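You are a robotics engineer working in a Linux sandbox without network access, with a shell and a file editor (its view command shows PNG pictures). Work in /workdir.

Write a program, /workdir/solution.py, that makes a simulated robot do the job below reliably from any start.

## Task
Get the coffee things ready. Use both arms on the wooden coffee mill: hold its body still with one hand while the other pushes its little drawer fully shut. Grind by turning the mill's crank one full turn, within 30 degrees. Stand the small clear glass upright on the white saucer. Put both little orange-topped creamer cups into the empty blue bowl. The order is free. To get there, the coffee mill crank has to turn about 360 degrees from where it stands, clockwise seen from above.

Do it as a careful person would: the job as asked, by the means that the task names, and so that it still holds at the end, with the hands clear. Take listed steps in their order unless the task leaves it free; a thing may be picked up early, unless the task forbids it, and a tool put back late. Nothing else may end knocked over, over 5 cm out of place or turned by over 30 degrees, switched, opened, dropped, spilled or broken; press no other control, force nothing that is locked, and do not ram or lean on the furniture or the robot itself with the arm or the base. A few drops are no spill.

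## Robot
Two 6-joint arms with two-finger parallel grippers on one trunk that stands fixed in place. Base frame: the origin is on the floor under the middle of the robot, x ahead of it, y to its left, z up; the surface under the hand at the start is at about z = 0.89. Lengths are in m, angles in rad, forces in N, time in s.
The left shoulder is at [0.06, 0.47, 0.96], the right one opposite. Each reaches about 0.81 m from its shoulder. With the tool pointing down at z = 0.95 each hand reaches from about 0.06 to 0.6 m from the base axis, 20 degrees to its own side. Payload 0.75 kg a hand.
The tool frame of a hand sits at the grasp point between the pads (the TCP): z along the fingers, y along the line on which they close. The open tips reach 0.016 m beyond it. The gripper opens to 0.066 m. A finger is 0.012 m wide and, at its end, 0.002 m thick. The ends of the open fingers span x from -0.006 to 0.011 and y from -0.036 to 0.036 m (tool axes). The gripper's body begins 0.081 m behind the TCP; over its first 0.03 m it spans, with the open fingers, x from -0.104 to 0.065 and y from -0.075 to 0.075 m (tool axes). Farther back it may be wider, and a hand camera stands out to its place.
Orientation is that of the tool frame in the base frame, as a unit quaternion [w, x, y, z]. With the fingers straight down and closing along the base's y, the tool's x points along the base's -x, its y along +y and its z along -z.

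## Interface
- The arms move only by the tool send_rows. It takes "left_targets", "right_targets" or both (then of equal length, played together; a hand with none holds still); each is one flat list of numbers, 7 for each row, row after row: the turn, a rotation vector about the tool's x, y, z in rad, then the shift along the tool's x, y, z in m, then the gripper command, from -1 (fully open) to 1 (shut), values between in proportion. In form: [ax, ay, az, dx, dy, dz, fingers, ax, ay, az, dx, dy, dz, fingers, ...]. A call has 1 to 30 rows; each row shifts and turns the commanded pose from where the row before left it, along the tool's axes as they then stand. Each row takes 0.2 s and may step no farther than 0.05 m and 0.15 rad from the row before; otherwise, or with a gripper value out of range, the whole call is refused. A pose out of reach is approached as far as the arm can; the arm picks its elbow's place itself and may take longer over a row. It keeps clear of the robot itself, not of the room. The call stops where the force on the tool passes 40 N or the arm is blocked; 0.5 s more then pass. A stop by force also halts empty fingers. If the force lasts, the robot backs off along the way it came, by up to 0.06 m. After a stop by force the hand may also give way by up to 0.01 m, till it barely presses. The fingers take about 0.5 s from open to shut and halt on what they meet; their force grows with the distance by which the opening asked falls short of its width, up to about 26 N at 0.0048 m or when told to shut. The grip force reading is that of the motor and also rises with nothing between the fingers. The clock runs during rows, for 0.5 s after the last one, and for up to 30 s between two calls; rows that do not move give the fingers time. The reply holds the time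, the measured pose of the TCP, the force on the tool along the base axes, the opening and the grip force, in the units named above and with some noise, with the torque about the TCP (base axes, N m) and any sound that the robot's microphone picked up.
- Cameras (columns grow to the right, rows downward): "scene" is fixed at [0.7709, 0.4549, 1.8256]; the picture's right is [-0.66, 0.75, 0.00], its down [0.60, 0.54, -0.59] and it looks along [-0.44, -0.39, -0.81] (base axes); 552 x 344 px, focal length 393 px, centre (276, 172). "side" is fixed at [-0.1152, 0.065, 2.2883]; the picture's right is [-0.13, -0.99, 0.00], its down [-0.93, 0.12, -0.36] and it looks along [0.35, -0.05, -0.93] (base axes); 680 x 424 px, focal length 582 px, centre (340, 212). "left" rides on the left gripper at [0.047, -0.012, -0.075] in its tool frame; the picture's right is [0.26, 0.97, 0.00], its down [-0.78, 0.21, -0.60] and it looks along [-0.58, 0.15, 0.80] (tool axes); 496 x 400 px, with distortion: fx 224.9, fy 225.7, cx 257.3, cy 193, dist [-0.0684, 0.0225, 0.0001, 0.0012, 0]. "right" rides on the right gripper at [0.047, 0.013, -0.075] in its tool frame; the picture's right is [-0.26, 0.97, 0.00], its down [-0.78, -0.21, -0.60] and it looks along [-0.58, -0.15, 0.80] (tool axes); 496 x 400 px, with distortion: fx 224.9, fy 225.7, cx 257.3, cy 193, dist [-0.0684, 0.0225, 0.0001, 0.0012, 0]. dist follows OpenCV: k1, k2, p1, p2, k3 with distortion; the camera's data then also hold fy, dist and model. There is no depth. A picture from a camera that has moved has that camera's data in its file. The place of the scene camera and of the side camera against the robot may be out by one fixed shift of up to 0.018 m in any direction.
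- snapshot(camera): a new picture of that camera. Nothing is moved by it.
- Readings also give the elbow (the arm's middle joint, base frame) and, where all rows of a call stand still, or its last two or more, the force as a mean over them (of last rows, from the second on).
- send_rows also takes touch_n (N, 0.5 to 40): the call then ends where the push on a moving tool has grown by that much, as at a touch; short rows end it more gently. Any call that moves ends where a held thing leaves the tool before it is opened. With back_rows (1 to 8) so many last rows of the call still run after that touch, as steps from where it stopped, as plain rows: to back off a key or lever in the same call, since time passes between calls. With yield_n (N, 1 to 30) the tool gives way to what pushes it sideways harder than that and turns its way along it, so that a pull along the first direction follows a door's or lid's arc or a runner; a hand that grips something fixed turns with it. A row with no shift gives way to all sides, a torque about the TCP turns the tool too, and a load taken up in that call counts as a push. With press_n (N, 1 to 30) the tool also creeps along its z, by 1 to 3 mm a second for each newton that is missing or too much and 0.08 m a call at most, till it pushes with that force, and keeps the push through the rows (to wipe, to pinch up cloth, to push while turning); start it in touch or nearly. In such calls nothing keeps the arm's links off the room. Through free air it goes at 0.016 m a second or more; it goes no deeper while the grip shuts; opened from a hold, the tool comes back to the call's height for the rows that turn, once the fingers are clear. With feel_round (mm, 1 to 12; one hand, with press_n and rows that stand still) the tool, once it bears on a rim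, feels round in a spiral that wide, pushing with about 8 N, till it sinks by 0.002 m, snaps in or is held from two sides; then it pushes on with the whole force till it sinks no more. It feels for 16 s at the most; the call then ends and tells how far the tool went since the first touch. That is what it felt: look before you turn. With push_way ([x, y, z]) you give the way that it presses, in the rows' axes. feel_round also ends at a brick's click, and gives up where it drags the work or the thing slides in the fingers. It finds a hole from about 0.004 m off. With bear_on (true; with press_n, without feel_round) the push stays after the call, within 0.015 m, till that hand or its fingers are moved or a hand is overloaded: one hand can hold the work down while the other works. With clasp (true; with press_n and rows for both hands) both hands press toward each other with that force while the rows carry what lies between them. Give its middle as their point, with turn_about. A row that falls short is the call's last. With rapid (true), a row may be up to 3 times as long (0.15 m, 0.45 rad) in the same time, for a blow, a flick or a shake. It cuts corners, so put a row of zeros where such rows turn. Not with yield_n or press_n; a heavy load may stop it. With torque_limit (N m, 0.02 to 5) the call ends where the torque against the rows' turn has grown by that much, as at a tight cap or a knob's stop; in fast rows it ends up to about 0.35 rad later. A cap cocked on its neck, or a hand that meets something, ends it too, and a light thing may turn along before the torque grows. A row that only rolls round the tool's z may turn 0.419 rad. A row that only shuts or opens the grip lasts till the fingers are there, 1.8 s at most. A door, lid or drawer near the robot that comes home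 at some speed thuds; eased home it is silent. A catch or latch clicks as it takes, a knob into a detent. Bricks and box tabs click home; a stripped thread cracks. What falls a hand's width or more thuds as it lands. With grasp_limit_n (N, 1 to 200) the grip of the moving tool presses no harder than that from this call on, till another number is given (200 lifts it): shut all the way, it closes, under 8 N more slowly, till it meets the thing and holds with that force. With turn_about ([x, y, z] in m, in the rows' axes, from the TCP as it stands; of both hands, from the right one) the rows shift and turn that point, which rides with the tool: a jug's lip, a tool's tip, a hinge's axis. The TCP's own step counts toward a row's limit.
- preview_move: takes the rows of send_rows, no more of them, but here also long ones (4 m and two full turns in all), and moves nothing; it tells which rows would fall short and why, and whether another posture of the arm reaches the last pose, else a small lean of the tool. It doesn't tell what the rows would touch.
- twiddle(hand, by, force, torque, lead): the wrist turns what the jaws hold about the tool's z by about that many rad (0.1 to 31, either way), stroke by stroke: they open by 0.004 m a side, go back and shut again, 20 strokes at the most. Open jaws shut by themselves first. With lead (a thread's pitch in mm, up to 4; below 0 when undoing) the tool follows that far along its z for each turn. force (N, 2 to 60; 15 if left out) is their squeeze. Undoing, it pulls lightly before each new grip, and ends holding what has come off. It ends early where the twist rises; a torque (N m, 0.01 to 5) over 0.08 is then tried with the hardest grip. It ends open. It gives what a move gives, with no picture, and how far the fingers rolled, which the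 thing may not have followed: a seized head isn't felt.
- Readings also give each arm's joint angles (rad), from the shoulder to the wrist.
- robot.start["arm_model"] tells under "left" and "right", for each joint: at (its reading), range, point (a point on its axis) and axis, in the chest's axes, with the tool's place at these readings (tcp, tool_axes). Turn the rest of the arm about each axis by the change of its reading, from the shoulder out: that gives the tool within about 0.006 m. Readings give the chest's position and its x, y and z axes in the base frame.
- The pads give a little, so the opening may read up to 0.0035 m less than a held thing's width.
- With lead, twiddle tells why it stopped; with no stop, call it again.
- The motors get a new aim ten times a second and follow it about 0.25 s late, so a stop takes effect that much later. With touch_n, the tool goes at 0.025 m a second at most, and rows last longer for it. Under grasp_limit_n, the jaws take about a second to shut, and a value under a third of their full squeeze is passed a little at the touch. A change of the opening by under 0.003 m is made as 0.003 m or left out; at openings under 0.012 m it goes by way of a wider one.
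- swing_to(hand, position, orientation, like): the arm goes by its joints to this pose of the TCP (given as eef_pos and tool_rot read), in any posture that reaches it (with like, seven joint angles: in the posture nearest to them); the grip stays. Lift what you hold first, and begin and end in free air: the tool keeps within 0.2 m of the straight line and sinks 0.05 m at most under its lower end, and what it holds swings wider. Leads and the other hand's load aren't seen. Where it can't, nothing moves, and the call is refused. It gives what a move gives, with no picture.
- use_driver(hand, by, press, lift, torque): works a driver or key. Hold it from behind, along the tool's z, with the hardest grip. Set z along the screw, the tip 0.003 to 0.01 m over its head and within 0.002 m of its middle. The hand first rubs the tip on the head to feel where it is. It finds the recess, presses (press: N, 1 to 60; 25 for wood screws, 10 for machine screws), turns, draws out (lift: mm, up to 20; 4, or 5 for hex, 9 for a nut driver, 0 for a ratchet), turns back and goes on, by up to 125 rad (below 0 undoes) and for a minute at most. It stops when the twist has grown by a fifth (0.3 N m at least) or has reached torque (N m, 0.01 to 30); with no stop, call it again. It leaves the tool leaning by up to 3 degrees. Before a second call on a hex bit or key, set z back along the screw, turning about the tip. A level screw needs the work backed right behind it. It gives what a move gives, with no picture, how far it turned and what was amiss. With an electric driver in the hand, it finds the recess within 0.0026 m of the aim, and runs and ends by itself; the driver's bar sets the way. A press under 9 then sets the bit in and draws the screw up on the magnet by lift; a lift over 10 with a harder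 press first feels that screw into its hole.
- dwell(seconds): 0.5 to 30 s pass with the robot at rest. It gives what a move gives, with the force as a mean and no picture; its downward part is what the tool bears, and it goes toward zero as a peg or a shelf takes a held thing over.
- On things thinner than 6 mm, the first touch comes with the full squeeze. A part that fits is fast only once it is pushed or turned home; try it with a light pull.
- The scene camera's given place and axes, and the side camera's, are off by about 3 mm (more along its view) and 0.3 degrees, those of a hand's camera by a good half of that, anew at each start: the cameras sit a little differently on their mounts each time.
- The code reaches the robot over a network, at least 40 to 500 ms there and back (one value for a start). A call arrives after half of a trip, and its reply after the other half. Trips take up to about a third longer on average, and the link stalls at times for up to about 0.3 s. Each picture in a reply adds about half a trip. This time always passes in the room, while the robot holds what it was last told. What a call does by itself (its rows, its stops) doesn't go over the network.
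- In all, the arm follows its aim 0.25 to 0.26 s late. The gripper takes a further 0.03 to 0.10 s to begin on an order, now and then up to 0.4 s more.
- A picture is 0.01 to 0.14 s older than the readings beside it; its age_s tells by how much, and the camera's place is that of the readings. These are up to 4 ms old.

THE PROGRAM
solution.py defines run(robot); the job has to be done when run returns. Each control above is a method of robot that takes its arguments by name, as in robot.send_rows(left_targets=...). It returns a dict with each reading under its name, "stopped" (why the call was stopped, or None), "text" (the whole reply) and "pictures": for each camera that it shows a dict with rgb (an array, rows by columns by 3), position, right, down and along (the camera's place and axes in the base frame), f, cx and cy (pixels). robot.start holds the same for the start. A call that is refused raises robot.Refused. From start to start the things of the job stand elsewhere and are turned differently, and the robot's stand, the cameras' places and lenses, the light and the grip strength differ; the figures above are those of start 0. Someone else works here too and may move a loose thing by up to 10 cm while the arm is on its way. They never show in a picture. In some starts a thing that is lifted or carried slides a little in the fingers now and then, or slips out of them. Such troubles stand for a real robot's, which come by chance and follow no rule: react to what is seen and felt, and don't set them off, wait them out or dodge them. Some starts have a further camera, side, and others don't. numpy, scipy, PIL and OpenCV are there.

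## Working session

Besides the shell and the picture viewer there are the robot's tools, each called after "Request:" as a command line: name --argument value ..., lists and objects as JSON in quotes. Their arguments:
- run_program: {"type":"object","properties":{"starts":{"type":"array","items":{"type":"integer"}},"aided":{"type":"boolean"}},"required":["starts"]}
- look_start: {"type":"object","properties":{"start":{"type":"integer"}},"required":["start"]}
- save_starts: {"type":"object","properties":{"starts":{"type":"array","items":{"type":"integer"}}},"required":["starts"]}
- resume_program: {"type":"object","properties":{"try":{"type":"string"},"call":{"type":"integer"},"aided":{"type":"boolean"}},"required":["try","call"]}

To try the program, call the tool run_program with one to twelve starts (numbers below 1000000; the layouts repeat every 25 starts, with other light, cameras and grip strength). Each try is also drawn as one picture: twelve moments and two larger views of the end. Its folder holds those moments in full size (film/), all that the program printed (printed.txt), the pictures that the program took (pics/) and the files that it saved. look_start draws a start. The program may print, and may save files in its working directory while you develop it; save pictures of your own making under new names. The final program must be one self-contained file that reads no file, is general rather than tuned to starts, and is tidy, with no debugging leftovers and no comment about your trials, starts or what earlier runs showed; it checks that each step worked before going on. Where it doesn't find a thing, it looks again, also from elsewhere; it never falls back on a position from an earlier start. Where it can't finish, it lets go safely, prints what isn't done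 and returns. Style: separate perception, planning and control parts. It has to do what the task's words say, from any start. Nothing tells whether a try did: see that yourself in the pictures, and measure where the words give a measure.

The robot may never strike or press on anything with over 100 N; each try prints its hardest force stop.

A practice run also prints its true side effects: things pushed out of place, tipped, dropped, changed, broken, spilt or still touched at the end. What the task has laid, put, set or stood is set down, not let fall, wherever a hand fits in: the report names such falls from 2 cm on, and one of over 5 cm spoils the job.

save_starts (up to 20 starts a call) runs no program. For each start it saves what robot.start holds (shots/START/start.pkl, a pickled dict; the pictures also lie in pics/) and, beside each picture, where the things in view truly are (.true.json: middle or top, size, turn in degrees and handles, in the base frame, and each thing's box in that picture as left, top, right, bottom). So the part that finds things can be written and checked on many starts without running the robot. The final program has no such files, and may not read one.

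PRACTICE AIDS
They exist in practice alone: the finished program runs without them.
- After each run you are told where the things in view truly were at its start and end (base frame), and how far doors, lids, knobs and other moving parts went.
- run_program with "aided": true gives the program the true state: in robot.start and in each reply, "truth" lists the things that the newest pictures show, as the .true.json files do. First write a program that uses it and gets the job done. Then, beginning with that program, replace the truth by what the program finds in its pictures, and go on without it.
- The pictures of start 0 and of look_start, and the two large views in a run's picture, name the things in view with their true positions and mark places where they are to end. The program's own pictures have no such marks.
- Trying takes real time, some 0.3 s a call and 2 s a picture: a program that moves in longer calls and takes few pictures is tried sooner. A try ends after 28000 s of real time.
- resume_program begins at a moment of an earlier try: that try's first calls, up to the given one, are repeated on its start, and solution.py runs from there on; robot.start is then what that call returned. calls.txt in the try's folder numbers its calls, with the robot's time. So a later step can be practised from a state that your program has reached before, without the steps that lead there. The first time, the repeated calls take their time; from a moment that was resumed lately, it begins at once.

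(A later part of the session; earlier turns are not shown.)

```bash
cd /workdir; mkdir -p dev; cat > dev/data.py <<'E'
import pickle, json, glob, os, numpy as np
def load(i):
    s=pickle.load(open(f'/workdir/shots/{i}/start.pkl','rb'))
    th={}
    for f in glob.glob(f'/workdir/shots/{i}/pics/*.true.json'):
        for t in json.load(open(f))['things']:
            th[(t['name'],tuple(t['centre']))]=t
    return s,list(th.values())
def starts():
    return sorted(int(d) for d in os.listdir('/workdir/shots'))
E
python3 -c "
import sys; sys.path.insert(0,'dev')
from data import *
for i in range(40):
    s,th=load(i)
    print('---',i,list(s['pictures']),s['left_eef_pos'],s['right_eef_pos'],s['chest position'], 'scene',s['pictures']['scene']['position'],s['pictures']['scene']['f'],s['pictures']['scene']['rgb'].shape, 'side',s['pictures']['side']['position'],s['pictures']['side']['f'])
    if i<27:
      for t in sorted(th,key=lambda t:t['name']):
        print('   ',t['name'],t['centre'],t.get('size',''),t.get('yaw',''),t.get('handles',''),t.get('now',''),t.get('axis',''),t.get('shut_open',''))
" > dev/layouts.txt; head -c 29000 dev/layouts.txt
```

```text
--- 0 ['scene', 'right', 'left', 'side'] [0.3004, 0.4698, 1.1583] [0.3006, -0.4699, 1.1578] [0.0001, 0.0001, 0.9599] scene [0.7709 0.4549 1.8256] 392.7 (344, 552, 3) side [-0.1152  0.065   2.2883] 582.5
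    basting brush [0.565, -0.586, 0.897] [0.188, 0.03, 0.014] 90.0    
    cereal bowl [0.596, 0.251, 0.92] [0.144, 0.144, 0.059] -22.0    
    coffee mill crank [0.4, -0.034, 1.103]   [[0.385, -0.043, 1.113]] -0.0 [0.0, 0.0, -1.0] [0.0, 360.0]
    coffee mill drawer [0.416, 0.054, 0.924]   [[0.381, 0.114, 0.932]] 0.06 [-0.5, 0.87, 0.0] [0.0, 0.08]
    creamer cup [0.408, 0.245, 0.911] [0.052, 0.052, 0.042] 146.0    
    creamer cup [0.337, 0.357, 0.911] [0.052, 0.052, 0.042] -107.0    
    hand coffee mill [0.45, -0.005, 0.981] [0.14, 0.14, 0.183] -150.0    
    saucer [0.502, -0.236, 0.902] [0.14, 0.14, 0.023] -28.0    
    small glass [0.381, -0.38, 0.935] [0.06, 0.06, 0.09] 81.0    
--- 1 ['scene', 'right', 'left', 'side'] [0.3004, 0.4702, 1.158] [0.3007, -0.4703, 1.1577] [0.0001, -0.0001, 0.9601] scene [-0.0276  0.7396  2.1264] 472.6 (344, 552, 3) side [0.441  0.1787 2.0572] 572.4
    basting brush [0.565, -0.536, 0.897] [0.188, 0.03, 0.014] 90.0    
    cereal bowl [0.566, 0.15, 0.92] [0.144, 0.144, 0.059] 144.0    
    coffee mill crank [0.4, -0.134, 1.103]   [[0.385, -0.143, 1.113]] -0.0 [0.0, 0.0, -1.0] [0.0, 360.0]
    coffee mill drawer [0.416, -0.046, 0.924]   [[0.381, 0.014, 0.932]] 0.06 [-0.5, 0.87, 0.0] [0.0, 0.08]
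    coffee mill hopper [0.45, -0.105, 1.011] [0.1, 0.1, 0.051] 90.0    
    creamer cup [0.349, 0.271, 0.911] [0.052, 0.052, 0.042] -141.0    
    creamer cup [0.289, 0.098, 0.911] [0.052, 0.052, 0.042] -152.0    
    hand coffee mill [0.45, -0.105, 0.981] [0.14, 0.14, 0.183] -150.0    
    oil dish [0.565, -0.71, 0.908] [0.08, 0.08, 0.037] 90.0    
    saucer [0.516, -0.325, 0.902] [0.14, 0.14, 0.023] -93.0    
    small glass [0.318, -0.31, 0.935] [0.06, 0.06, 0.09] -58.0    
--- 2 ['scene', 'right', 'left', 'side'] [0.3001, 0.4704, 1.1581] [0.3003, -0.47, 1.1585] [-0.0, 0.0001, 0.9599] scene [0.8086 0.9857 1.7873] 472.6 (344, 552, 3) side [0.5126 0.3105 1.978 ] 436.8
    basting brush [0.565, -0.536, 0.897] [0.188, 0.03, 0.014] 90.0    
    cereal bowl [0.571, 0.199, 0.92] [0.144, 0.144, 0.059] -26.0    
    coffee mill crank [0.4, -0.048, 1.103]   [[0.385, -0.057, 1.113]] -0.0 [0.0, 0.0, -1.0] [0.0, 360.0]
    coffee mill drawer [0.416, 0.04, 0.924]   [[0.381, 0.1, 0.932]] 0.06 [-0.5, 0.87, 0.0] [0.0, 0.08]
    creamer cup [0.546, 0.356, 0.911] [0.052, 0.052, 0.042] -108.0    
    creamer cup [0.327, 0.189, 0.911] [0.052, 0.052, 0.042] 16.0    
    hand coffee mill [0.45, -0.019, 0.981] [0.14, 0.14, 0.183] -150.0    
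    oil dish [0.565, -0.71, 0.908] [0.08, 0.08, 0.037] 90.0    
    saucer [0.527, -0.291, 0.902] [0.14, 0.14, 0.023] -179.0    
    small glass [0.309, -0.189, 0.935] [0.06, 0.06, 0.09] 151.0    
--- 3 ['scene', 'right', 'left', 'side'] [0.3002, 0.4702, 1.1581] [0.3007, -0.4703, 1.158] [0.0001, 0.0, 0.9598] scene [0.6202 0.8259 1.6057] 442.1 (344, 552, 3) side [0.5712 0.1285 2.0779] 491.5
    basting brush [0.565, -0.436, 0.897] [0.188, 0.03, 0.014] 90.0    
    cereal bowl [0.757, 0.234, 0.92] [0.144, 0.144, 0.059] 171.0    
    coffee mill crank [0.506, 0.021, 1.103]   [[0.491, 0.012, 1.113]] -0.0 [0.0, 0.0, -1.0] [0.0, 360.0]
    coffee mill drawer [0.522, 0.109, 0.924]   [[0.487, 0.169, 0.932]] 0.06 [-0.5, 0.87, 0.0] [0.0, 0.08]
    creamer cup [0.536, 0.297, 0.911] [0.052, 0.052, 0.042] 1.0    
    creamer cup [0.464, 0.237, 0.911] [0.052, 0.052, 0.042] 168.0    
    hand coffee mill [0.556, 0.05, 0.981] [0.14, 0.14, 0.183] -150.0    
    oil dish [0.565, -0.61, 0.908] [0.08, 0.08, 0.037] 90.0    
    saucer [0.56, -0.215, 0.902] [0.14, 0.14, 0.023] -162.0    
    small glass [0.345, -0.152, 0.935] [0.06, 0.06, 0.09] 170.0    
--- 4 ['scene', 'right', 'left', 'side'] [0.3001, 0.4699, 1.1585] [0.3007, -0.4702, 1.1585] [-0.0, -0.0, 0.9598] scene [0.7494 0.6469 1.6729] 414.8 (344, 552, 3) side [ 0.185  -0.0229  2.0224] 582.5
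    basting brush [0.565, -0.486, 0.897] [0.188, 0.03, 0.014] 90.0    
    cereal bowl [0.601, 0.189, 0.92] [0.144, 0.144, 0.059] -163.0    
    coffee mill crank [0.4, -0.067, 1.103]   [[0.385, -0.076, 1.113]] -0.0 [0.0, 0.0, -1.0] [0.0, 360.0]
    coffee mill drawer [0.416, 0.021, 0.924]   [[0.381, 0.081, 0.932]] 0.06 [-0.5, 0.87, 0.0] [0.0, 0.08]
    creamer cup [0.426, 0.354, 0.911] [0.052, 0.052, 0.042] -39.0    
    creamer cup [0.342, 0.283, 0.911] [0.052, 0.052, 0.042] -150.0    
    hand coffee mill [0.45, -0.038, 0.981] [0.14, 0.14, 0.183] -150.0    
    oil dish [0.565, -0.66, 0.908] [0.08, 0.08, 0.037] 90.0    
    saucer [0.519, -0.232, 0.902] [0.14, 0.14, 0.023] 1.0    
    small glass [0.308, -0.35, 0.935] [0.06, 0.06, 0.09] -39.0    
--- 5 ['scene', 'right', 'left', 'side'] [0.3003, 0.4702, 1.1578] [0.3005, -0.4693, 1.1583] [0.0002, 0.0001, 0.9601] scene [1.5281 0.7427 2.0604] 472.6 (344, 552, 3) side [0.6161 0.2302 1.9821] 530.0
    basting brush [0.565, -0.436, 0.897] [0.188, 0.03, 0.014] 90.0    
    cereal bowl [0.609, 0.257, 0.92] [0.144, 0.144, 0.059] 163.0    
    coffee mill crank [0.4, -0.061, 1.103]   [[0.385, -0.07, 1.113]] -0.0 [0.0, 0.0, -1.0] [0.0, 360.0]
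    coffee mill drawer [0.416, 0.027, 0.924]   [[0.381, 0.087, 0.932]] 0.06 [-0.5, 0.87, 0.0] [0.0, 0.08]
    creamer cup [0.408, 0.315, 0.911] [0.052, 0.052, 0.042] -46.0    
    creamer cup [0.271, 0.252, 0.911] [0.052, 0.052, 0.042] -6.0    
    hand coffee mill [0.45, -0.032, 0.981] [0.14, 0.14, 0.183] -150.0    
    oil dish [0.565, -0.61, 0.908] [0.08, 0.08, 0.037] 90.0    
    saucer [0.55, -0.232, 0.902] [0.14, 0.14, 0.023] -90.0    
    small glass [0.452, -0.4, 0.935] [0.06, 0.06, 0.09] -28.0    
--- 6 ['scene', 'right', 'left', 'side'] [0.2902, 0.2039, 1.2188] [0.3007, -0.4701, 1.1581] [0.0001, -0.0002, 0.96] scene [1.1169 0.5686 1.583 ] 410.5 (344, 552, 3) side [0.3254 0.1329 2.0562] 582.5
    basting brush [0.615, -0.386, 0.897] [0.188, 0.03, 0.014] 90.0    
    cereal bowl [0.741, 0.218, 0.92] [0.144, 0.144, 0.059] 130.0    
    coffee mill crank [0.45, 0.008, 1.103]   [[0.435, -0.001, 1.113]] -0.0 [0.0, 0.0, -1.0] [0.0, 360.0]
    coffee mill drawer [0.466, 0.096, 0.924]   [[0.431, 0.156, 0.932]] 0.06 [-0.5, 0.87, 0.0] [0.0, 0.08]
    coffee mill hopper [0.5, 0.037, 1.011] [0.1, 0.1, 0.051] 90.0    
    creamer cup [0.568, 0.369, 0.911] [0.052, 0.052, 0.042] 152.0    
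    creamer cup [0.421, 0.419, 0.911] [0.052, 0.052, 0.042] 60.0    
    hand coffee mill [0.5, 0.037, 0.981] [0.14, 0.14, 0.183] -150.0    
    oil dish [0.615, -0.56, 0.908] [0.08, 0.08, 0.037] 90.0    
    saucer [0.564, -0.186, 0.902] [0.14, 0.14, 0.023] 92.0    
    small glass [0.487, -0.301, 0.935] [0.06, 0.06, 0.09] 180.0    
--- 7 ['scene', 'right', 'left', 'side'] [0.3003, 0.4704, 1.1579] [0.3005, -0.4702, 1.1583] [0.0, -0.0001, 0.9599] scene [0.1955 0.5191 1.8553] 400.1 (344, 552, 3) side [0.5247 0.0185 2.0295] 582.5
    basting brush [0.565, -0.586, 0.897] [0.188, 0.03, 0.014] 90.0    
    cereal bowl [0.628, -0.015, 0.92] [0.144, 0.144, 0.059] 15.0    
    coffee mill crank [0.352, -0.129, 1.103]   [[0.337, -0.138, 1.113]] -0.0 [0.0, 0.0, -1.0] [0.0, 360.0]
    coffee mill drawer [0.368, -0.041, 0.924]   [[0.333, 0.019, 0.932]] 0.06 [-0.5, 0.87, 0.0] [0.0, 0.08]
    coffee mill hopper [0.402, -0.1, 1.011] [0.1, 0.1, 0.051] 90.0    
    cream jug [0.646, -0.35, 0.955] [0.1, 0.149, 0.13] -90.0 [[0.577, -0.35, 0.961]]   
    creamer cup [0.332, 0.246, 0.911] [0.052, 0.052, 0.042] 109.0    
    creamer cup [0.288, 0.104, 0.911] [0.052, 0.052, 0.042] 8.0    
    hand coffee mill [0.402, -0.1, 0.981] [0.14, 0.14, 0.183] -150.0    
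    saucer [0.502, -0.3, 0.902] [0.14, 0.14, 0.023] -90.0    
    small glass [0.33, -0.38, 0.935] [0.06, 0.06, 0.09] 171.0    
--- 8 ['scene', 'right', 'left', 'side'] [0.3002, 0.4698, 1.1584] [0.3004, -0.4699, 1.1584] [-0.0, 0.0001, 0.96] scene [0.9391 0.5684 1.5661] 399.1 (344, 552, 3) side [0.1039 0.0494 1.9991] 551.4
    basting brush [0.565, -0.586, 0.897] [0.188, 0.03, 0.014] 90.0    
    cereal bowl [0.607, 0.243, 0.92] [0.144, 0.144, 0.059] -152.0    
    coffee mill crank [0.4, 0.001, 1.103]   [[0.385, -0.008, 1.113]] -0.0 [0.0, 0.0, -1.0] [0.0, 360.0]
    coffee mill drawer [0.416, 0.089, 0.924]   [[0.381, 0.149, 0.932]] 0.06 [-0.5, 0.87, 0.0] [0.0, 0.08]
    creamer cup [0.314, 0.359, 0.911] [0.052, 0.052, 0.042] 11.0    
    creamer cup [0.295, 0.268, 0.911] [0.052, 0.052, 0.042] -121.0    
    hand coffee mill [0.45, 0.03, 0.981] [0.14, 0.14, 0.183] -150.0    
    saucer [0.55, -0.17, 0.902] [0.14, 0.14, 0.023] -90.0    
    small glass [0.42, -0.229, 0.935] [0.06, 0.06, 0.09] -157.0    
--- 9 ['scene', 'right', 'left', 'side'] [0.3002, 0.47, 1.1583] [0.3003, -0.47, 1.158] [0.0001, 0.0, 0.96] scene [0.2629 0.568  1.9034] 434.4 (344, 552, 3) side [ 0.2331 -0.092   2.0778] 582.5
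    basting brush [0.615, -0.586, 0.897] [0.188, 0.03, 0.014] 90.0    
    cereal bowl [0.689, 0.128, 0.92] [0.144, 0.144, 0.059] -129.0    
    coffee mill crank [0.532, -0.129, 1.103]   [[0.517, -0.138, 1.113]] -0.0 [0.0, 0.0, -1.0] [0.0, 360.0]
    coffee mill drawer [0.548, -0.041, 0.924]   [[0.513, 0.019, 0.932]] 0.06 [-0.5, 0.87, 0.0] [0.0, 0.08]
    creamer cup [0.643, 0.271, 0.911] [0.052, 0.052, 0.042] -86.0    
    creamer cup [0.462, 0.076, 0.911] [0.052, 0.052, 0.042] -154.0    
    hand coffee mill [0.582, -0.1, 0.981] [0.14, 0.14, 0.183] -150.0    
    saucer [0.64, -0.386, 0.902] [0.14, 0.14, 0.023] 85.0    
    small glass [0.461, -0.257, 0.935] [0.06, 0.06, 0.09] -9.0    
--- 10 ['scene', 'right', 'left', 'side'] [0.3003, 0.4704, 1.1585] [0.3007, -0.4704, 1.1581] [0.0001, -0.0, 0.96] scene [0.8238 0.4259 1.8682] 370.6 (344, 552, 3) side [ 0.2904 -0.0343  2.0448] 488.7
    basting brush [0.565, -0.436, 0.897] [0.188, 0.03, 0.014] 90.0    
    cereal bowl [0.694, 0.235, 0.92] [0.144, 0.144, 0.059] -12.0    
    coffee mill crank [0.4, -0.027, 1.103]   [[0.385, -0.036, 1.113]] -0.0 [0.0, 0.0, -1.0] [0.0, 360.0]
    coffee mill drawer [0.416, 0.061, 0.924]   [[0.381, 0.121, 0.932]] 0.06 [-0.5, 0.87, 0.0] [0.0, 0.08]
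    creamer cup [0.542, 0.373, 0.911] [0.052, 0.052, 0.042] -132.0    
    creamer cup [0.376, 0.302, 0.911] [0.052, 0.052, 0.042] 132.0    
    hand coffee mill [0.45, 0.002, 0.981] [0.14, 0.14, 0.183] -150.0    
    oil dish [0.565, -0.61, 0.908] [0.08, 0.08, 0.037] 90.0    
    saucer [0.512, -0.207, 0.902] [0.14, 0.14, 0.023] -16.0    
    small glass [0.354, -0.34, 0.935] [0.06, 0.06, 0.09] 132.0    
--- 11 ['scene', 'right', 'left', 'side'] [0.3005, 0.47, 1.1578] [0.3003, -0.4697, 1.1588] [-0.0, 0.0001, 0.9601] scene [0.851  0.6869 2.1587] 472.6 (344, 552, 3) side [0.2305 0.055  2.0347] 520.2
    basting brush [0.565, -0.536, 0.897] [0.188, 0.03, 0.014] 90.0    
    cereal bowl [0.738, 0.152, 0.92] [0.144, 0.144, 0.059] -178.0    
    coffee mill crank [0.499, -0.079, 1.103]   [[0.484, -0.088, 1.113]] -0.0 [0.0, 0.0, -1.0] [0.0, 360.0]
    coffee mill drawer [0.515, 0.009, 0.924]   [[0.48, 0.069, 0.932]] 0.06 [-0.5, 0.87, 0.0] [0.0, 0.08]
    creamer cup [0.647, 0.324, 0.911] [0.052, 0.052, 0.042] -63.0    
    creamer cup [0.405, 0.307, 0.911] [0.052, 0.052, 0.042] -29.0    
    hand coffee mill [0.549, -0.05, 0.981] [0.14, 0.14, 0.183] -150.0    
    oil dish [0.565, -0.71, 0.908] [0.08, 0.08, 0.037] 90.0    
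    saucer [0.626, -0.267, 0.902] [0.14, 0.14, 0.023] 174.0    
    small glass [0.427, -0.251, 0.935] [0.06, 0.06, 0.09] 56.0    
--- 12 ['scene', 'right', 'left', 'side'] [0.3002, 0.4702, 1.1578] [0.3006, -0.4703, 1.1586] [0.0001, 0.0001, 0.96] scene [0.7141 0.5078 1.8147] 470.7 (344, 552, 3) side [0.282  0.1416 2.0257] 433.0
    basting brush [0.565, -0.636, 0.897] [0.188, 0.03, 0.014] 90.0    
    cereal bowl [0.643, 0.142, 0.92] [0.144, 0.144, 0.059] -177.0    
    coffee mill crank [0.4, -0.007, 1.103]   [[0.385, -0.016, 1.113]] -0.0 [0.0, 0.0, -1.0] [0.0, 360.0]
    coffee mill drawer [0.416, 0.081, 0.924]   [[0.381, 0.141, 0.932]] 0.06 [-0.5, 0.87, 0.0] [0.0, 0.08]
    creamer cup [0.404, 0.313, 0.911] [0.052, 0.052, 0.042] 175.0    
    creamer cup [0.307, 0.198, 0.911] [0.052, 0.052, 0.042] 36.0    
    hand coffee mill [0.45, 0.022, 0.981] [0.14, 0.14, 0.183] -150.0    
    saucer [0.55, -0.178, 0.902] [0.14, 0.14, 0.023] -90.0    
    small glass [0.401, -0.282, 0.935] [0.06, 0.06, 0.09] -159.0    
--- 13 ['scene', 'right', 'left', 'side'] [0.3002, 0.4703, 1.1583] [0.3008, -0.47, 1.1579] [0.0, -0.0, 0.9601] scene [1.1014 0.6567 1.9116] 472.6 (344, 552, 3) side [0.346  0.1803 2.0308] 570.3
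    basting brush [0.565, -0.486, 0.897] [0.188, 0.03, 0.014] 90.0    
    cereal bowl [0.57, 0.144, 0.92] [0.144, 0.144, 0.059] 101.0    
    coffee mill crank [0.4, -0.118, 1.103]   [[0.385, -0.127, 1.113]] -0.0 [0.0, 0.0, -1.0] [0.0, 360.0]
    coffee mill drawer [0.416, -0.03, 0.924]   [[0.381, 0.03, 0.932]] 0.06 [-0.5, 0.87, 0.0] [0.0, 0.08]
    coffee mill hopper [0.45, -0.089, 1.011] [0.1, 0.1, 0.051] 90.0    
    creamer cup [0.389, 0.182, 0.911] [0.052, 0.052, 0.042] 11.0    
    creamer cup [0.296, 0.169, 0.911] [0.052, 0.052, 0.042] 97.0    
    hand coffee mill [0.45, -0.089, 0.981] [0.14, 0.14, 0.183] -150.0    
    oil dish [0.565, -0.66, 0.908] [0.08, 0.08, 0.037] 90.0    
    saucer [0.498, -0.296, 0.902] [0.14, 0.14, 0.023] 5.0    
    small glass [0.285, -0.358, 0.935] [0.06, 0.06, 0.09] 56.0    
--- 14 ['scene', 'right', 'left', 'side'] [0.3002, 0.4697, 1.1585] [0.3005, -0.4702, 1.1579] [-0.0001, 0.0, 0.9601] scene [-0.0829  0.4567  1.7947] 391.3 (344, 552, 3) side [0.6697 0.1424 1.9972] 582.5
    basting brush [0.565, -0.486, 0.897] [0.188, 0.03, 0.014] 90.0    
    cereal bowl [0.562, 0.23, 0.92] [0.144, 0.144, 0.059] 40.0    
    coffee mill crank [0.44, -0.029, 1.103]   [[0.425, -0.038, 1.113]] -0.0 [0.0, 0.0, -1.0] [0.0, 360.0]
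    coffee mill drawer [0.456, 0.059, 0.924]   [[0.421, 0.119, 0.932]] 0.06 [-0.5, 0.87, 0.0] [0.0, 0.08]
    creamer cup [0.403, 0.166, 0.911] [0.052, 0.052, 0.042] -73.0    
    creamer cup [0.336, 0.315, 0.911] [0.052, 0.052, 0.042] -123.0    
    hand coffee mill [0.49, 0.0, 0.981] [0.14, 0.14, 0.183] -150.0    
    oil dish [0.565, -0.66, 0.908] [0.08, 0.08, 0.037] 90.0    
    saucer [0.556, -0.283, 0.902] [0.14, 0.14, 0.023] 3.0    
    small glass [0.437, -0.313, 0.935] [0.06, 0.06, 0.09] 94.0    
--- 15 ['scene', 'right', 'left', 'side'] [0.3002, 0.4703, 1.1578] [0.3005, -0.4699, 1.1586] [-0.0, -0.0001, 0.96] scene [0.8437 0.6253 2.173 ] 453.2 (344, 552, 3) side [0.3808 0.1237 2.0467] 454.2
    basting brush [0.615, -0.586, 0.897] [0.188, 0.03, 0.014] 90.0    
    cereal bowl [0.66, 0.318, 0.92] [0.144, 0.144, 0.059] 173.0    
    coffee mill crank [0.45, 0.03, 1.103]   [[0.435, 0.021, 1.113]] -0.0 [0.0, 0.0, -1.0] [0.0, 360.0]
    coffee mill drawer [0.466, 0.118, 0.924]   [[0.431, 0.178, 0.932]] 0.06 [-0.5, 0.87, 0.0] [0.0, 0.08]
    creamer cup [0.531, 0.278, 0.911] [0.052, 0.052, 0.042] 112.0    
    creamer cup [0.416, 0.265, 0.911] [0.052, 0.052, 0.042] 19.0    
    hand coffee mill [0.5, 0.059, 0.981] [0.14, 0.14, 0.183] -150.0    
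    saucer [0.55, -0.16, 0.902] [0.14, 0.14, 0.023] 8.0    
    small glass [0.462, -0.314, 0.935] [0.06, 0.06, 0.09] -39.0    
--- 16 ['scene', 'right', 'left', 'side'] [0.3003, 0.4702, 1.1577] [0.3009, -0.4701, 1.1581] [0.0, -0.0, 0.9598] scene [0.0234 0.418  1.8499] 445.5 (344, 552, 3) side [0.6431 0.0919 2.0066] 450.2
    basting brush [0.565, -0.536, 0.897] [0.188, 0.03, 0.014] 90.0    
    cereal bowl [0.66, 0.068, 0.92] [0.144, 0.144, 0.059] -44.0    
    coffee mill crank [0.362, -0.079, 1.103]   [[0.347, -0.088, 1.113]] -0.0 [0.0, 0.0, -1.0] [0.0, 360.0]
    coffee mill drawer [0.378, 0.009, 0.924]   [[0.343, 0.069, 0.932]] 0.06 [-0.5, 0.87, 0.0] [0.0, 0.08]
    creamer cup [0.386, 0.137, 0.911] [0.052, 0.052, 0.042] 110.0    
    creamer cup [0.29, 0.141, 0.911] [0.052, 0.052, 0.042] 70.0    
    hand coffee mill [0.412, -0.05, 0.981] [0.14, 0.14, 0.183] -150.0    
    oil dish [0.565, -0.71, 0.908] [0.08, 0.08, 0.037] 90.0    
    saucer [0.469, -0.274, 0.902] [0.14, 0.14, 0.023] -114.0    
    small glass [0.313, -0.211, 0.935] [0.06, 0.06, 0.09] -31.0    
--- 17 ['scene', 'right', 'left', 'side'] [0.3004, 0.4702, 1.1584] [0.3003, -0.4705, 1.1588] [0.0, -0.0002, 0.96] scene [0.8653 0.5514 1.7197] 424.3 (344, 552, 3) side [0.4313 0.1774 2.0331] 486.6
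    basting brush [0.565, -0.536, 0.897] [0.188, 0.03, 0.014] 90.0    
    cereal bowl [0.693, 0.081, 0.92] [0.144, 0.144, 0.059] 70.0    
    coffee mill crank [0.4, -0.041, 1.103]   [[0.385, -0.05, 1.113]] -0.0 [0.0, 0.0, -1.0] [0.0, 360.0]
    coffee mill drawer [0.416, 0.047, 0.924]   [[0.381, 0.107, 0.932]] 0.06 [-0.5, 0.87, 0.0] [0.0, 0.08]
    creamer cup [0.553, 0.281, 0.911] [0.052, 0.052, 0.042] -66.0    
    creamer cup [0.314, 0.152, 0.911] [0.052, 0.052, 0.042] -67.0    
    hand coffee mill [0.45, -0.012, 0.981] [0.14, 0.14, 0.183] -150.0    
    oil dish [0.565, -0.71, 0.908] [0.08, 0.08, 0.037] 90.0    
    saucer [0.52, -0.3, 0.902] [0.14, 0.14, 0.023] 76.0    
    small glass [0.328, -0.203, 0.935] [0.06, 0.06, 0.09] 88.0    
--- 18 ['scene', 'right', 'left', 'side'] [0.3005, 0.4701, 1.158] [0.3004, -0.4698, 1.1584] [0.0001, 0.0, 0.9601] scene [1.1363 0.4959 2.0746] 472.6 (344, 552, 3) side [0.6288 0.09   2.0311] 500.4
    cereal bowl [0.647, 0.201, 0.92] [0.144, 0.144, 0.059] -84.0    
    coffee mill crank [0.45, -0.081, 1.103]   [[0.435, -0.09, 1.113]] -0.0 [0.0, 0.0, -1.0] [0.0, 360.0]
    coffee mill drawer [0.466, 0.007, 0.924]   [[0.431, 0.067, 0.932]] 0.06 [-0.5, 0.87, 0.0] [0.0, 0.08]
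    creamer cup [0.482, 0.134, 0.911] [0.052, 0.052, 0.042] -82.0    
    creamer cup [0.403, 0.154, 0.911] [0.052, 0.052, 0.042] 139.0    
    hand coffee mill [0.5, -0.052, 0.981] [0.14, 0.14, 0.183] -150.0    
    saucer [0.568, -0.271, 0.902] [0.14, 0.14, 0.023] -83.0    
    small glass [0.401, -0.305, 0.935] [0.06, 0.06, 0.09] 0.0    
--- 19 ['scene', 'right', 'left', 'side'] [0.3003, 0.4703, 1.1586] [0.3007, -0.4704, 1.1583] [-0.0, 0.0001, 0.9599] scene [0.6179 0.5369 1.8711] 377.4 (344, 552, 3) side [0.1561 0.0929 2.0054] 582.5
    basting brush [0.615, -0.536, 0.897] [0.188, 0.03, 0.014] 90.0    
    cereal bowl [0.622, 0.245, 0.92] [0.144, 0.144, 0.059] -140.0    
    coffee mill crank [0.45, -0.011, 1.103]   [[0.435, -0.02, 1.113]] -0.0 [0.0, 0.0, -1.0] [0.0, 360.0]
    coffee mill drawer [0.466, 0.077, 0.924]   [[0.431, 0.137, 0.932]] 0.06 [-0.5, 0.87, 0.0] [0.0, 0.08]
    creamer cup [0.554, 0.4, 0.911] [0.052, 0.052, 0.042] 60.0    
    creamer cup [0.443, 0.394, 0.911] [0.052, 0.052, 0.042] -166.0    
    hand coffee mill [0.5, 0.018, 0.981] [0.14, 0.14, 0.183] -150.0    
    saucer [0.6, -0.182, 0.902] [0.14, 0.14, 0.023] -90.0    
    small glass [0.476, -0.272, 0.935] [0.06, 0.06, 0.09] 160.0    
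--- 20 ['scene', 'right', 'left', 'side'] [0.3004, 0.4703, 1.1584] [0.3004, -0.4697, 1.1582] [-0.0001, -0.0, 0.9598] scene [0.555  0.5854 1.7878] 440.2 (344, 552, 3) side [ 0.2368 -0.0171  2.0306] 579.9
    basting brush [0.565, -0.636, 0.897] [0.188, 0.03, 0.014] 90.0    
    cereal bowl [0.554, 0.226, 0.92] [0.144, 0.144, 0.059] -72.0    
    coffee mill crank [0.4, -0.003, 1.103]   [[0.385, -0.012, 1.113]] -0.0 [0.0, 0.0, -1.0] [0.0, 360.0]
    coffee mill drawer [0.416, 0.085, 0.924]   [[0.381, 0.145, 0.932]] 0.06 [-0.5, 0.87, 0.0] [0.0, 0.08]
    creamer cup [0.391, 0.321, 0.911] [0.052, 0.052, 0.042] 17.0    
    creamer cup [0.288, 0.17, 0.911] [0.052, 0.052, 0.042] -21.0    
    hand coffee mill [0.45, 0.026, 0.981] [0.14, 0.14, 0.183] -150.0    
    saucer [0.522, -0.155, 0.902] [0.14, 0.14, 0.023] -89.0    
    small glass [0.304, -0.195, 0.935] [0.06, 0.06, 0.09] 19.0    
--- 21 ['scene', 'right', 'left', 'side'] [0.3003, 0.47, 1.1581] [0.3007, -0.4698, 1.1581] [0.0, 0.0001, 0.9601] scene [1.1285 0.4687 2.1104] 472.6 (344, 552, 3) side [0.5641 0.1242 2.0447] 553.0
    basting brush [0.615, -0.586, 0.897] [0.188, 0.03, 0.014] 90.0    
    cereal bowl [0.64, 0.183, 0.92] [0.144, 0.144, 0.059] -144.0    
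    coffee mill crank [0.45, -0.056, 1.103]   [[0.435, -0.065, 1.113]] -0.0 [0.0, 0.0, -1.0] [0.0, 360.0]
    coffee mill drawer [0.466, 0.032, 0.924]   [[0.431, 0.092, 0.932]] 0.06 [-0.5, 0.87, 0.0] [0.0, 0.08]
    creamer cup [0.55, 0.34, 0.911] [0.052, 0.052, 0.042] -108.0    
    creamer cup [0.419, 0.29, 0.911] [0.052, 0.052, 0.042] 65.0    
    hand coffee mill [0.5, -0.027, 0.981] [0.14, 0.14, 0.183] -150.0    
    saucer [0.566, -0.232, 0.902] [0.14, 0.14, 0.023] 87.0    
    small glass [0.421, -0.307, 0.935] [0.06, 0.06, 0.09] -162.0    
--- 22 ['scene', 'right', 'left', 'side'] [0.3006, 0.4705, 1.1582] [0.3001, -0.4699, 1.1583] [0.0001, 0.0, 0.96] scene [1.0012 0.4854 1.7178] 379.1 (344, 552, 3) side [0.2326 0.0447 2.0428] 582.5
    basting brush [0.565, -0.436, 0.897] [0.188, 0.03, 0.014] 90.0    
    cereal bowl [0.748, 0.189, 0.92] [0.144, 0.144, 0.059] -28.0    
    coffee mill crank [0.482, 0.021, 1.103]   [[0.467, 0.012, 1.113]] -0.0 [0.0, 0.0, -1.0] [0.0, 360.0]
    coffee mill drawer [0.498, 0.109, 0.924]   [[0.463, 0.169, 0.932]] 0.06 [-0.5, 0.87, 0.0] [0.0, 0.08]
    creamer cup [0.407, 0.413, 0.911] [0.052, 0.052, 0.042] 66.0    
    creamer cup [0.305, 0.367, 0.911] [0.052, 0.052, 0.042] 85.0    
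    hand coffee mill [0.532, 0.05, 0.981] [0.14, 0.14, 0.183] -150.0    
    oil dish [0.565, -0.61, 0.908] [0.08, 0.08, 0.037] 90.0    
    saucer [0.599, -0.157, 0.902] [0.14, 0.14, 0.023] -106.0    
    small glass [0.396, -0.156, 0.935] [0.06, 0.06, 0.09] -156.0    
--- 23 ['scene', 'right', 'left', 'side'] [0.3003, 0.4698, 1.158] [0.3003, -0.4706, 1.1585] [0.0001, 0.0001, 0.96] scene [0.7258 0.5641 1.8677] 438.6 (344, 552, 3) side [0.4182 0.0439 2.0768] 493.3
    cereal bowl [0.746, 0.2, 0.92] [0.144, 0.144, 0.059] 12.0    
    coffee mill crank [0.458, -0.079, 1.103]   [[0.443, -0.088, 1.113]] -0.0 [0.0, 0.0, -1.0] [0.0, 360.0]
    coffee mill drawer [0.474, 0.009, 0.924]   [[0.439, 0.069, 0.932]] 0.06 [-0.5, 0.87, 0.0] [0.0, 0.08]
    creamer cup [0.447, 0.304, 0.911] [0.052, 0.052, 0.042] 57.0    
    creamer cup [0.459, 0.121, 0.911] [0.052, 0.052, 0.042] -172.0    
    hand coffee mill [0.508, -0.05, 0.981] [0.14, 0.14, 0.183] -150.0    
    saucer [0.608, -0.25, 0.902] [0.14, 0.14, 0.023] -90.0    
    small glass [0.495, -0.306, 0.935] [0.06, 0.06, 0.09] 90.0    
--- 24 ['scene', 'right', 'left', 'side'] [0.3003, 0.4704, 1.1583] [0.3005, -0.4703, 1.1581] [0.0001, -0.0001, 0.96] scene [0.9159 0.7936 2.0132] 472.6 (344, 552, 3) side [0.5054 0.1298 2.0468] 569.2
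    basting brush [0.565, -0.536, 0.897] [0.188, 0.03, 0.014] 90.0    
    cereal bowl [0.665, 0.097, 0.92] [0.144, 0.144, 0.059] 65.0    
    coffee mill crank [0.4, -0.023, 1.103]   [[0.385, -0.032, 1.113]] -0.0 [0.0, 0.0, -1.0] [0.0, 360.0]
    coffee mill drawer [0.416, 0.065, 0.924]   [[0.381, 0.125, 0.932]] 0.06 [-0.5, 0.87, 0.0] [0.0, 0.08]
    creamer cup [0.283, 0.367, 0.911] [0.052, 0.052, 0.042] 134.0    
    creamer cup [0.38, 0.281, 0.911] [0.052, 0.052, 0.042] 179.0    
    hand coffee mill [0.45, 0.006, 0.981] [0.14, 0.14, 0.183] -150.0    
    oil dish [0.565, -0.71, 0.908] [0.08, 0.08, 0.037] 90.0    
    saucer [0.483, -0.2, 0.902] [0.14, 0.14, 0.023] 127.0    
    small glass [0.44, -0.372, 0.935] [0.06, 0.06, 0.09] -84.0    
--- 25 ['scene', 'right', 'left', 'side'] [0.3005, 0.4697, 1.1581] [0.3007, -0.4701, 1.158] [-0.0, 0.0, 0.9598] scene [0.7437 0.71   1.5837] 405.3 (344, 552, 3) side [0.6387 0.1444 1.9984] 554.5
    basting brush [0.565, -0.586, 0.897] [0.188, 0.03, 0.014] 90.0    
    cereal bowl [0.596, 0.251, 0.92] [0.144, 0.144, 0.059] -22.0    
    coffee mill crank [0.4, -0.034, 1.103]   [[0.385, -0.043, 1.113]] -0.0 [0.0, 0.0, -1.0] [0.0, 360.0]
    coffee mill drawer [0.416, 0.054, 0.924]   [[0.381, 0.114, 0.932]] 0.06 [-0.5, 0.87, 0.0] [0.0, 0.08]
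    creamer cup [0.408, 0.245, 0.911] [0.052, 0.052, 0.042] 146.0    
    creamer cup [0.337, 0.357, 0.911] [0.052, 0.052, 0.042] -107.0    
    hand coffee mill [0.45, -0.005, 0.981] [0.14, 0.14, 0.183] -150.0    
    saucer [0.502, -0.236, 0.902] [0.14, 0.14, 0.023] -28.0    
    small glass [0.381, -0.38, 0.935] [0.06, 0.06, 0.09] 81.0    
--- 26 ['scene', 'right', 'left', 'side'] [0.3005, 0.4705, 1.158] [0.3005, -0.47, 1.1579] [-0.0001, 0.0003, 0.9601] scene [0.8809 0.368  1.8265] 469.2 (344, 552, 3) side [0.2182 0.1692 2.0533] 479.2
    basting brush [0.565, -0.536, 0.897] [0.188, 0.03, 0.014] 90.0    
    cereal bowl [0.566, 0.15, 0.92] [0.144, 0.144, 0.059] 144.0    
    coffee mill crank [0.4, -0.134, 1.103]   [[0.385, -0.143, 1.113]] -0.0 [0.0, 0.0, -1.0] [0.0, 360.0]
    coffee mill drawer [0.416, -0.046, 0.924]   [[0.381, 0.014, 0.932]] 0.06 [-0.5, 0.87, 0.0] [0.0, 0.08]
    coffee mill hopper [0.45, -0.105, 1.011] [0.1, 0.1, 0.051] 90.0    
    creamer cup [0.349, 0.271, 0.911] [0.052, 0.052, 0.042] -141.0    
    creamer cup [0.289, 0.098, 0.911] [0.052, 0.052, 0.042] -152.0    
    hand coffee mill [0.45, -0.105, 0.981] [0.14, 0.14, 0.183] -150.0    
    oil dish [0.565, -0.71, 0.908] [0.08, 0.08, 0.037] 90.0    
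    saucer [0.516, -0.325, 0.902] [0.14, 0.14, 0.023] -93.0    
    small glass [0.318, -0.31, 0.935] [0.06, 0.06, 0.09] -58.0    
--- 27 ['scene', 'right', 'left', 'side'] [0.3004, 0.4703, 1.1581] [0.3005, -0.47, 1.1585] [0.0001, -0.0001, 0.9601] scene [0.7864 0.4193 1.828 ] 363.6 (344, 552, 3) side [0.094  0.0913 1.9958] 569.1
--- 28 ['scene', 'right', 'left', 'side'] [0.3003, 0.4699, 1.1582] [0.3005, -0.4705, 1.1581] [0.0002, -0.0001, 0.9599] scene [0.3677 0.5969 1.8617] 414.3 (344, 552, 3) side [0.6532 0.1119 2.0726] 421.1
--- 29 ['scene', 'right', 'left', 'side'] [0.3001, 0.4699, 1.1585] [0.3007, -0.4703, 1.1584] [-0.0, 0.0002, 0.96] scene [0.9093 0.5314 1.6687] 422.8 (344, 552, 3) side [ 0.219  -0.0512  2.0283] 582.5
--- 30 ['scene', 'right', 'left', 'side'] [0.3005, 0.4702, 1.1579] [0.3006, -0.4694, 1.1584] [-0.0, 0.0001, 0.96] scene [0.947  0.3388 1.7495] 377.2 (344, 552, 3) side [0.2386 0.0981 2.0358] 359.5
--- 31 ['scene', 'right', 'left', 'side'] [0.3004, 0.4703, 1.158] [0.3007, -0.4699, 1.1582] [-0.0001, 0.0001, 0.9599] scene [0.5413 0.7527 1.7065] 367.4 (344, 552, 3) side [0.3028 0.0427 2.0571] 582.5
--- 32 ['scene', 'right', 'left', 'side'] [0.3002, 0.4704, 1.1581] [0.3002, -0.4704, 1.1581] [0.0001, 0.0, 0.96] scene [0.8701 0.3811 1.7955] 472.6 (344, 552, 3) side [ 0.2452 -0.0681  2.029 ] 484.2
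--- 33 ['scene', 'right', 'left', 'side'] [0.3002, 0.47, 1.1582] [0.3004, -0.4698, 1.1585] [0.0001, -0.0, 0.9598] scene [0.6902 0.5648 1.7728] 407.6 (344, 552, 3) side [ 0.076  -0.096   1.9859] 547.1
--- 34 ['scene', 'right', 'left', 'side'] [0.3002, 0.4701, 1.1582] [0.3005, -0.4701, 1.158] [0.0003, -0.0001, 0.9601] scene [0.4311 0.8005 1.7052] 438.6 (344, 552, 3) side [0.7025 0.1048 2.093 ] 555.2
--- 35 ['scene', 'right', 'left', 'side'] [0.3003, 0.4703, 1.1585] [0.3007, -0.4701, 1.1581] [0.0, -0.0001, 0.96] scene [0.7471 0.7314 1.621 ] 377.3 (344, 552, 3) side [0.1657 0.1283 2.0046] 532.7
--- 36 ['scene', 'right', 'left', 'side'] [0.3005, 0.4701, 1.1582] [0.3001, -0.4697, 1.1582] [-0.0001, -0.0, 0.96] scene [0.8057 0.659  1.7179] 387.8 (344, 552, 3) side [0.5335 0.0554 2.068 ] 453.6
--- 37 ['scene', 'right', 'left', 'side'] [0.3001, 0.4699, 1.1581] [0.3004, -0.4702, 1.1585] [0.0, 0.0001, 0.96] scene [0.6347 0.6908 1.6724] 442.1 (344, 552, 3) side [ 0.0794 -0.1583  1.9743] 582.5
--- 38 ['scene', 'right', 'left', 'side'] [0.3002, 0.4702, 1.1581] [0.3007, -0.4699, 1.1577] [0.0, -0.0001, 0.9602] scene [1.0586 0.3309 1.6104] 431.8 (344, 552, 3) side [0.2338 0.0095 2.0415] 440.3
--- 39 ['scene', 'right', 'left', 'side'] [0.3005, 0.4701, 1.1585] [0.3006, -0.4703, 1.1582] [0.0, -0.0002, 0.96] scene [0.7589 0.3917 1.8777] 417.6 (344, 552, 3) side [0.2422 0.1223 2.0392] 394.8
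```

```bash
cd /workdir; cat > dev/mont.py <<'E'
import sys; sys.path.insert(0,'/workdir/dev')
from data import *
import cv2
def mont(ims,cols,path,labels=None):
    h=max(i.shape[0] for i in ims); w=max(i.shape[1] for i in ims)
    rows=(len(ims)+cols-1)//cols
    M=np.zeros((rows*h,cols*w,3),np.uint8)
    for k,im in enumerate(ims):
        if im.ndim==2: im=np.dstack([im]*3)
        im=np.ascontiguousarray(im)
        if labels is not None: cv2.putText(im,str(labels[k]),(4,16),0,0.55,(255,0,255),2)
        M[k//cols*h:k//cols*h+im.shape[0],k%cols*w:k%cols*w+im.shape[1]]=im
    cv2.imwrite(path,M[:,:,::-1])
if __name__=='__main__':
    cam=sys.argv[1]; a,b=int(sys.argv[2]),int(sys.argv[3])
    mont([load(i)[0]['pictures'][cam]['rgb'].copy() for i in range(a,b)],3,'/workdir/dev/m.png' if len(sys.argv)<5 else sys.argv[4],list(range(a,b)))
E
python3 dev/mont.py scene 0 12 dev/m1.png; python3 dev/mont.py scene 12 24 dev/m2.png;  python3 dev/mont.py side 1 10 dev/m3.png
```

```text
(no output)
```

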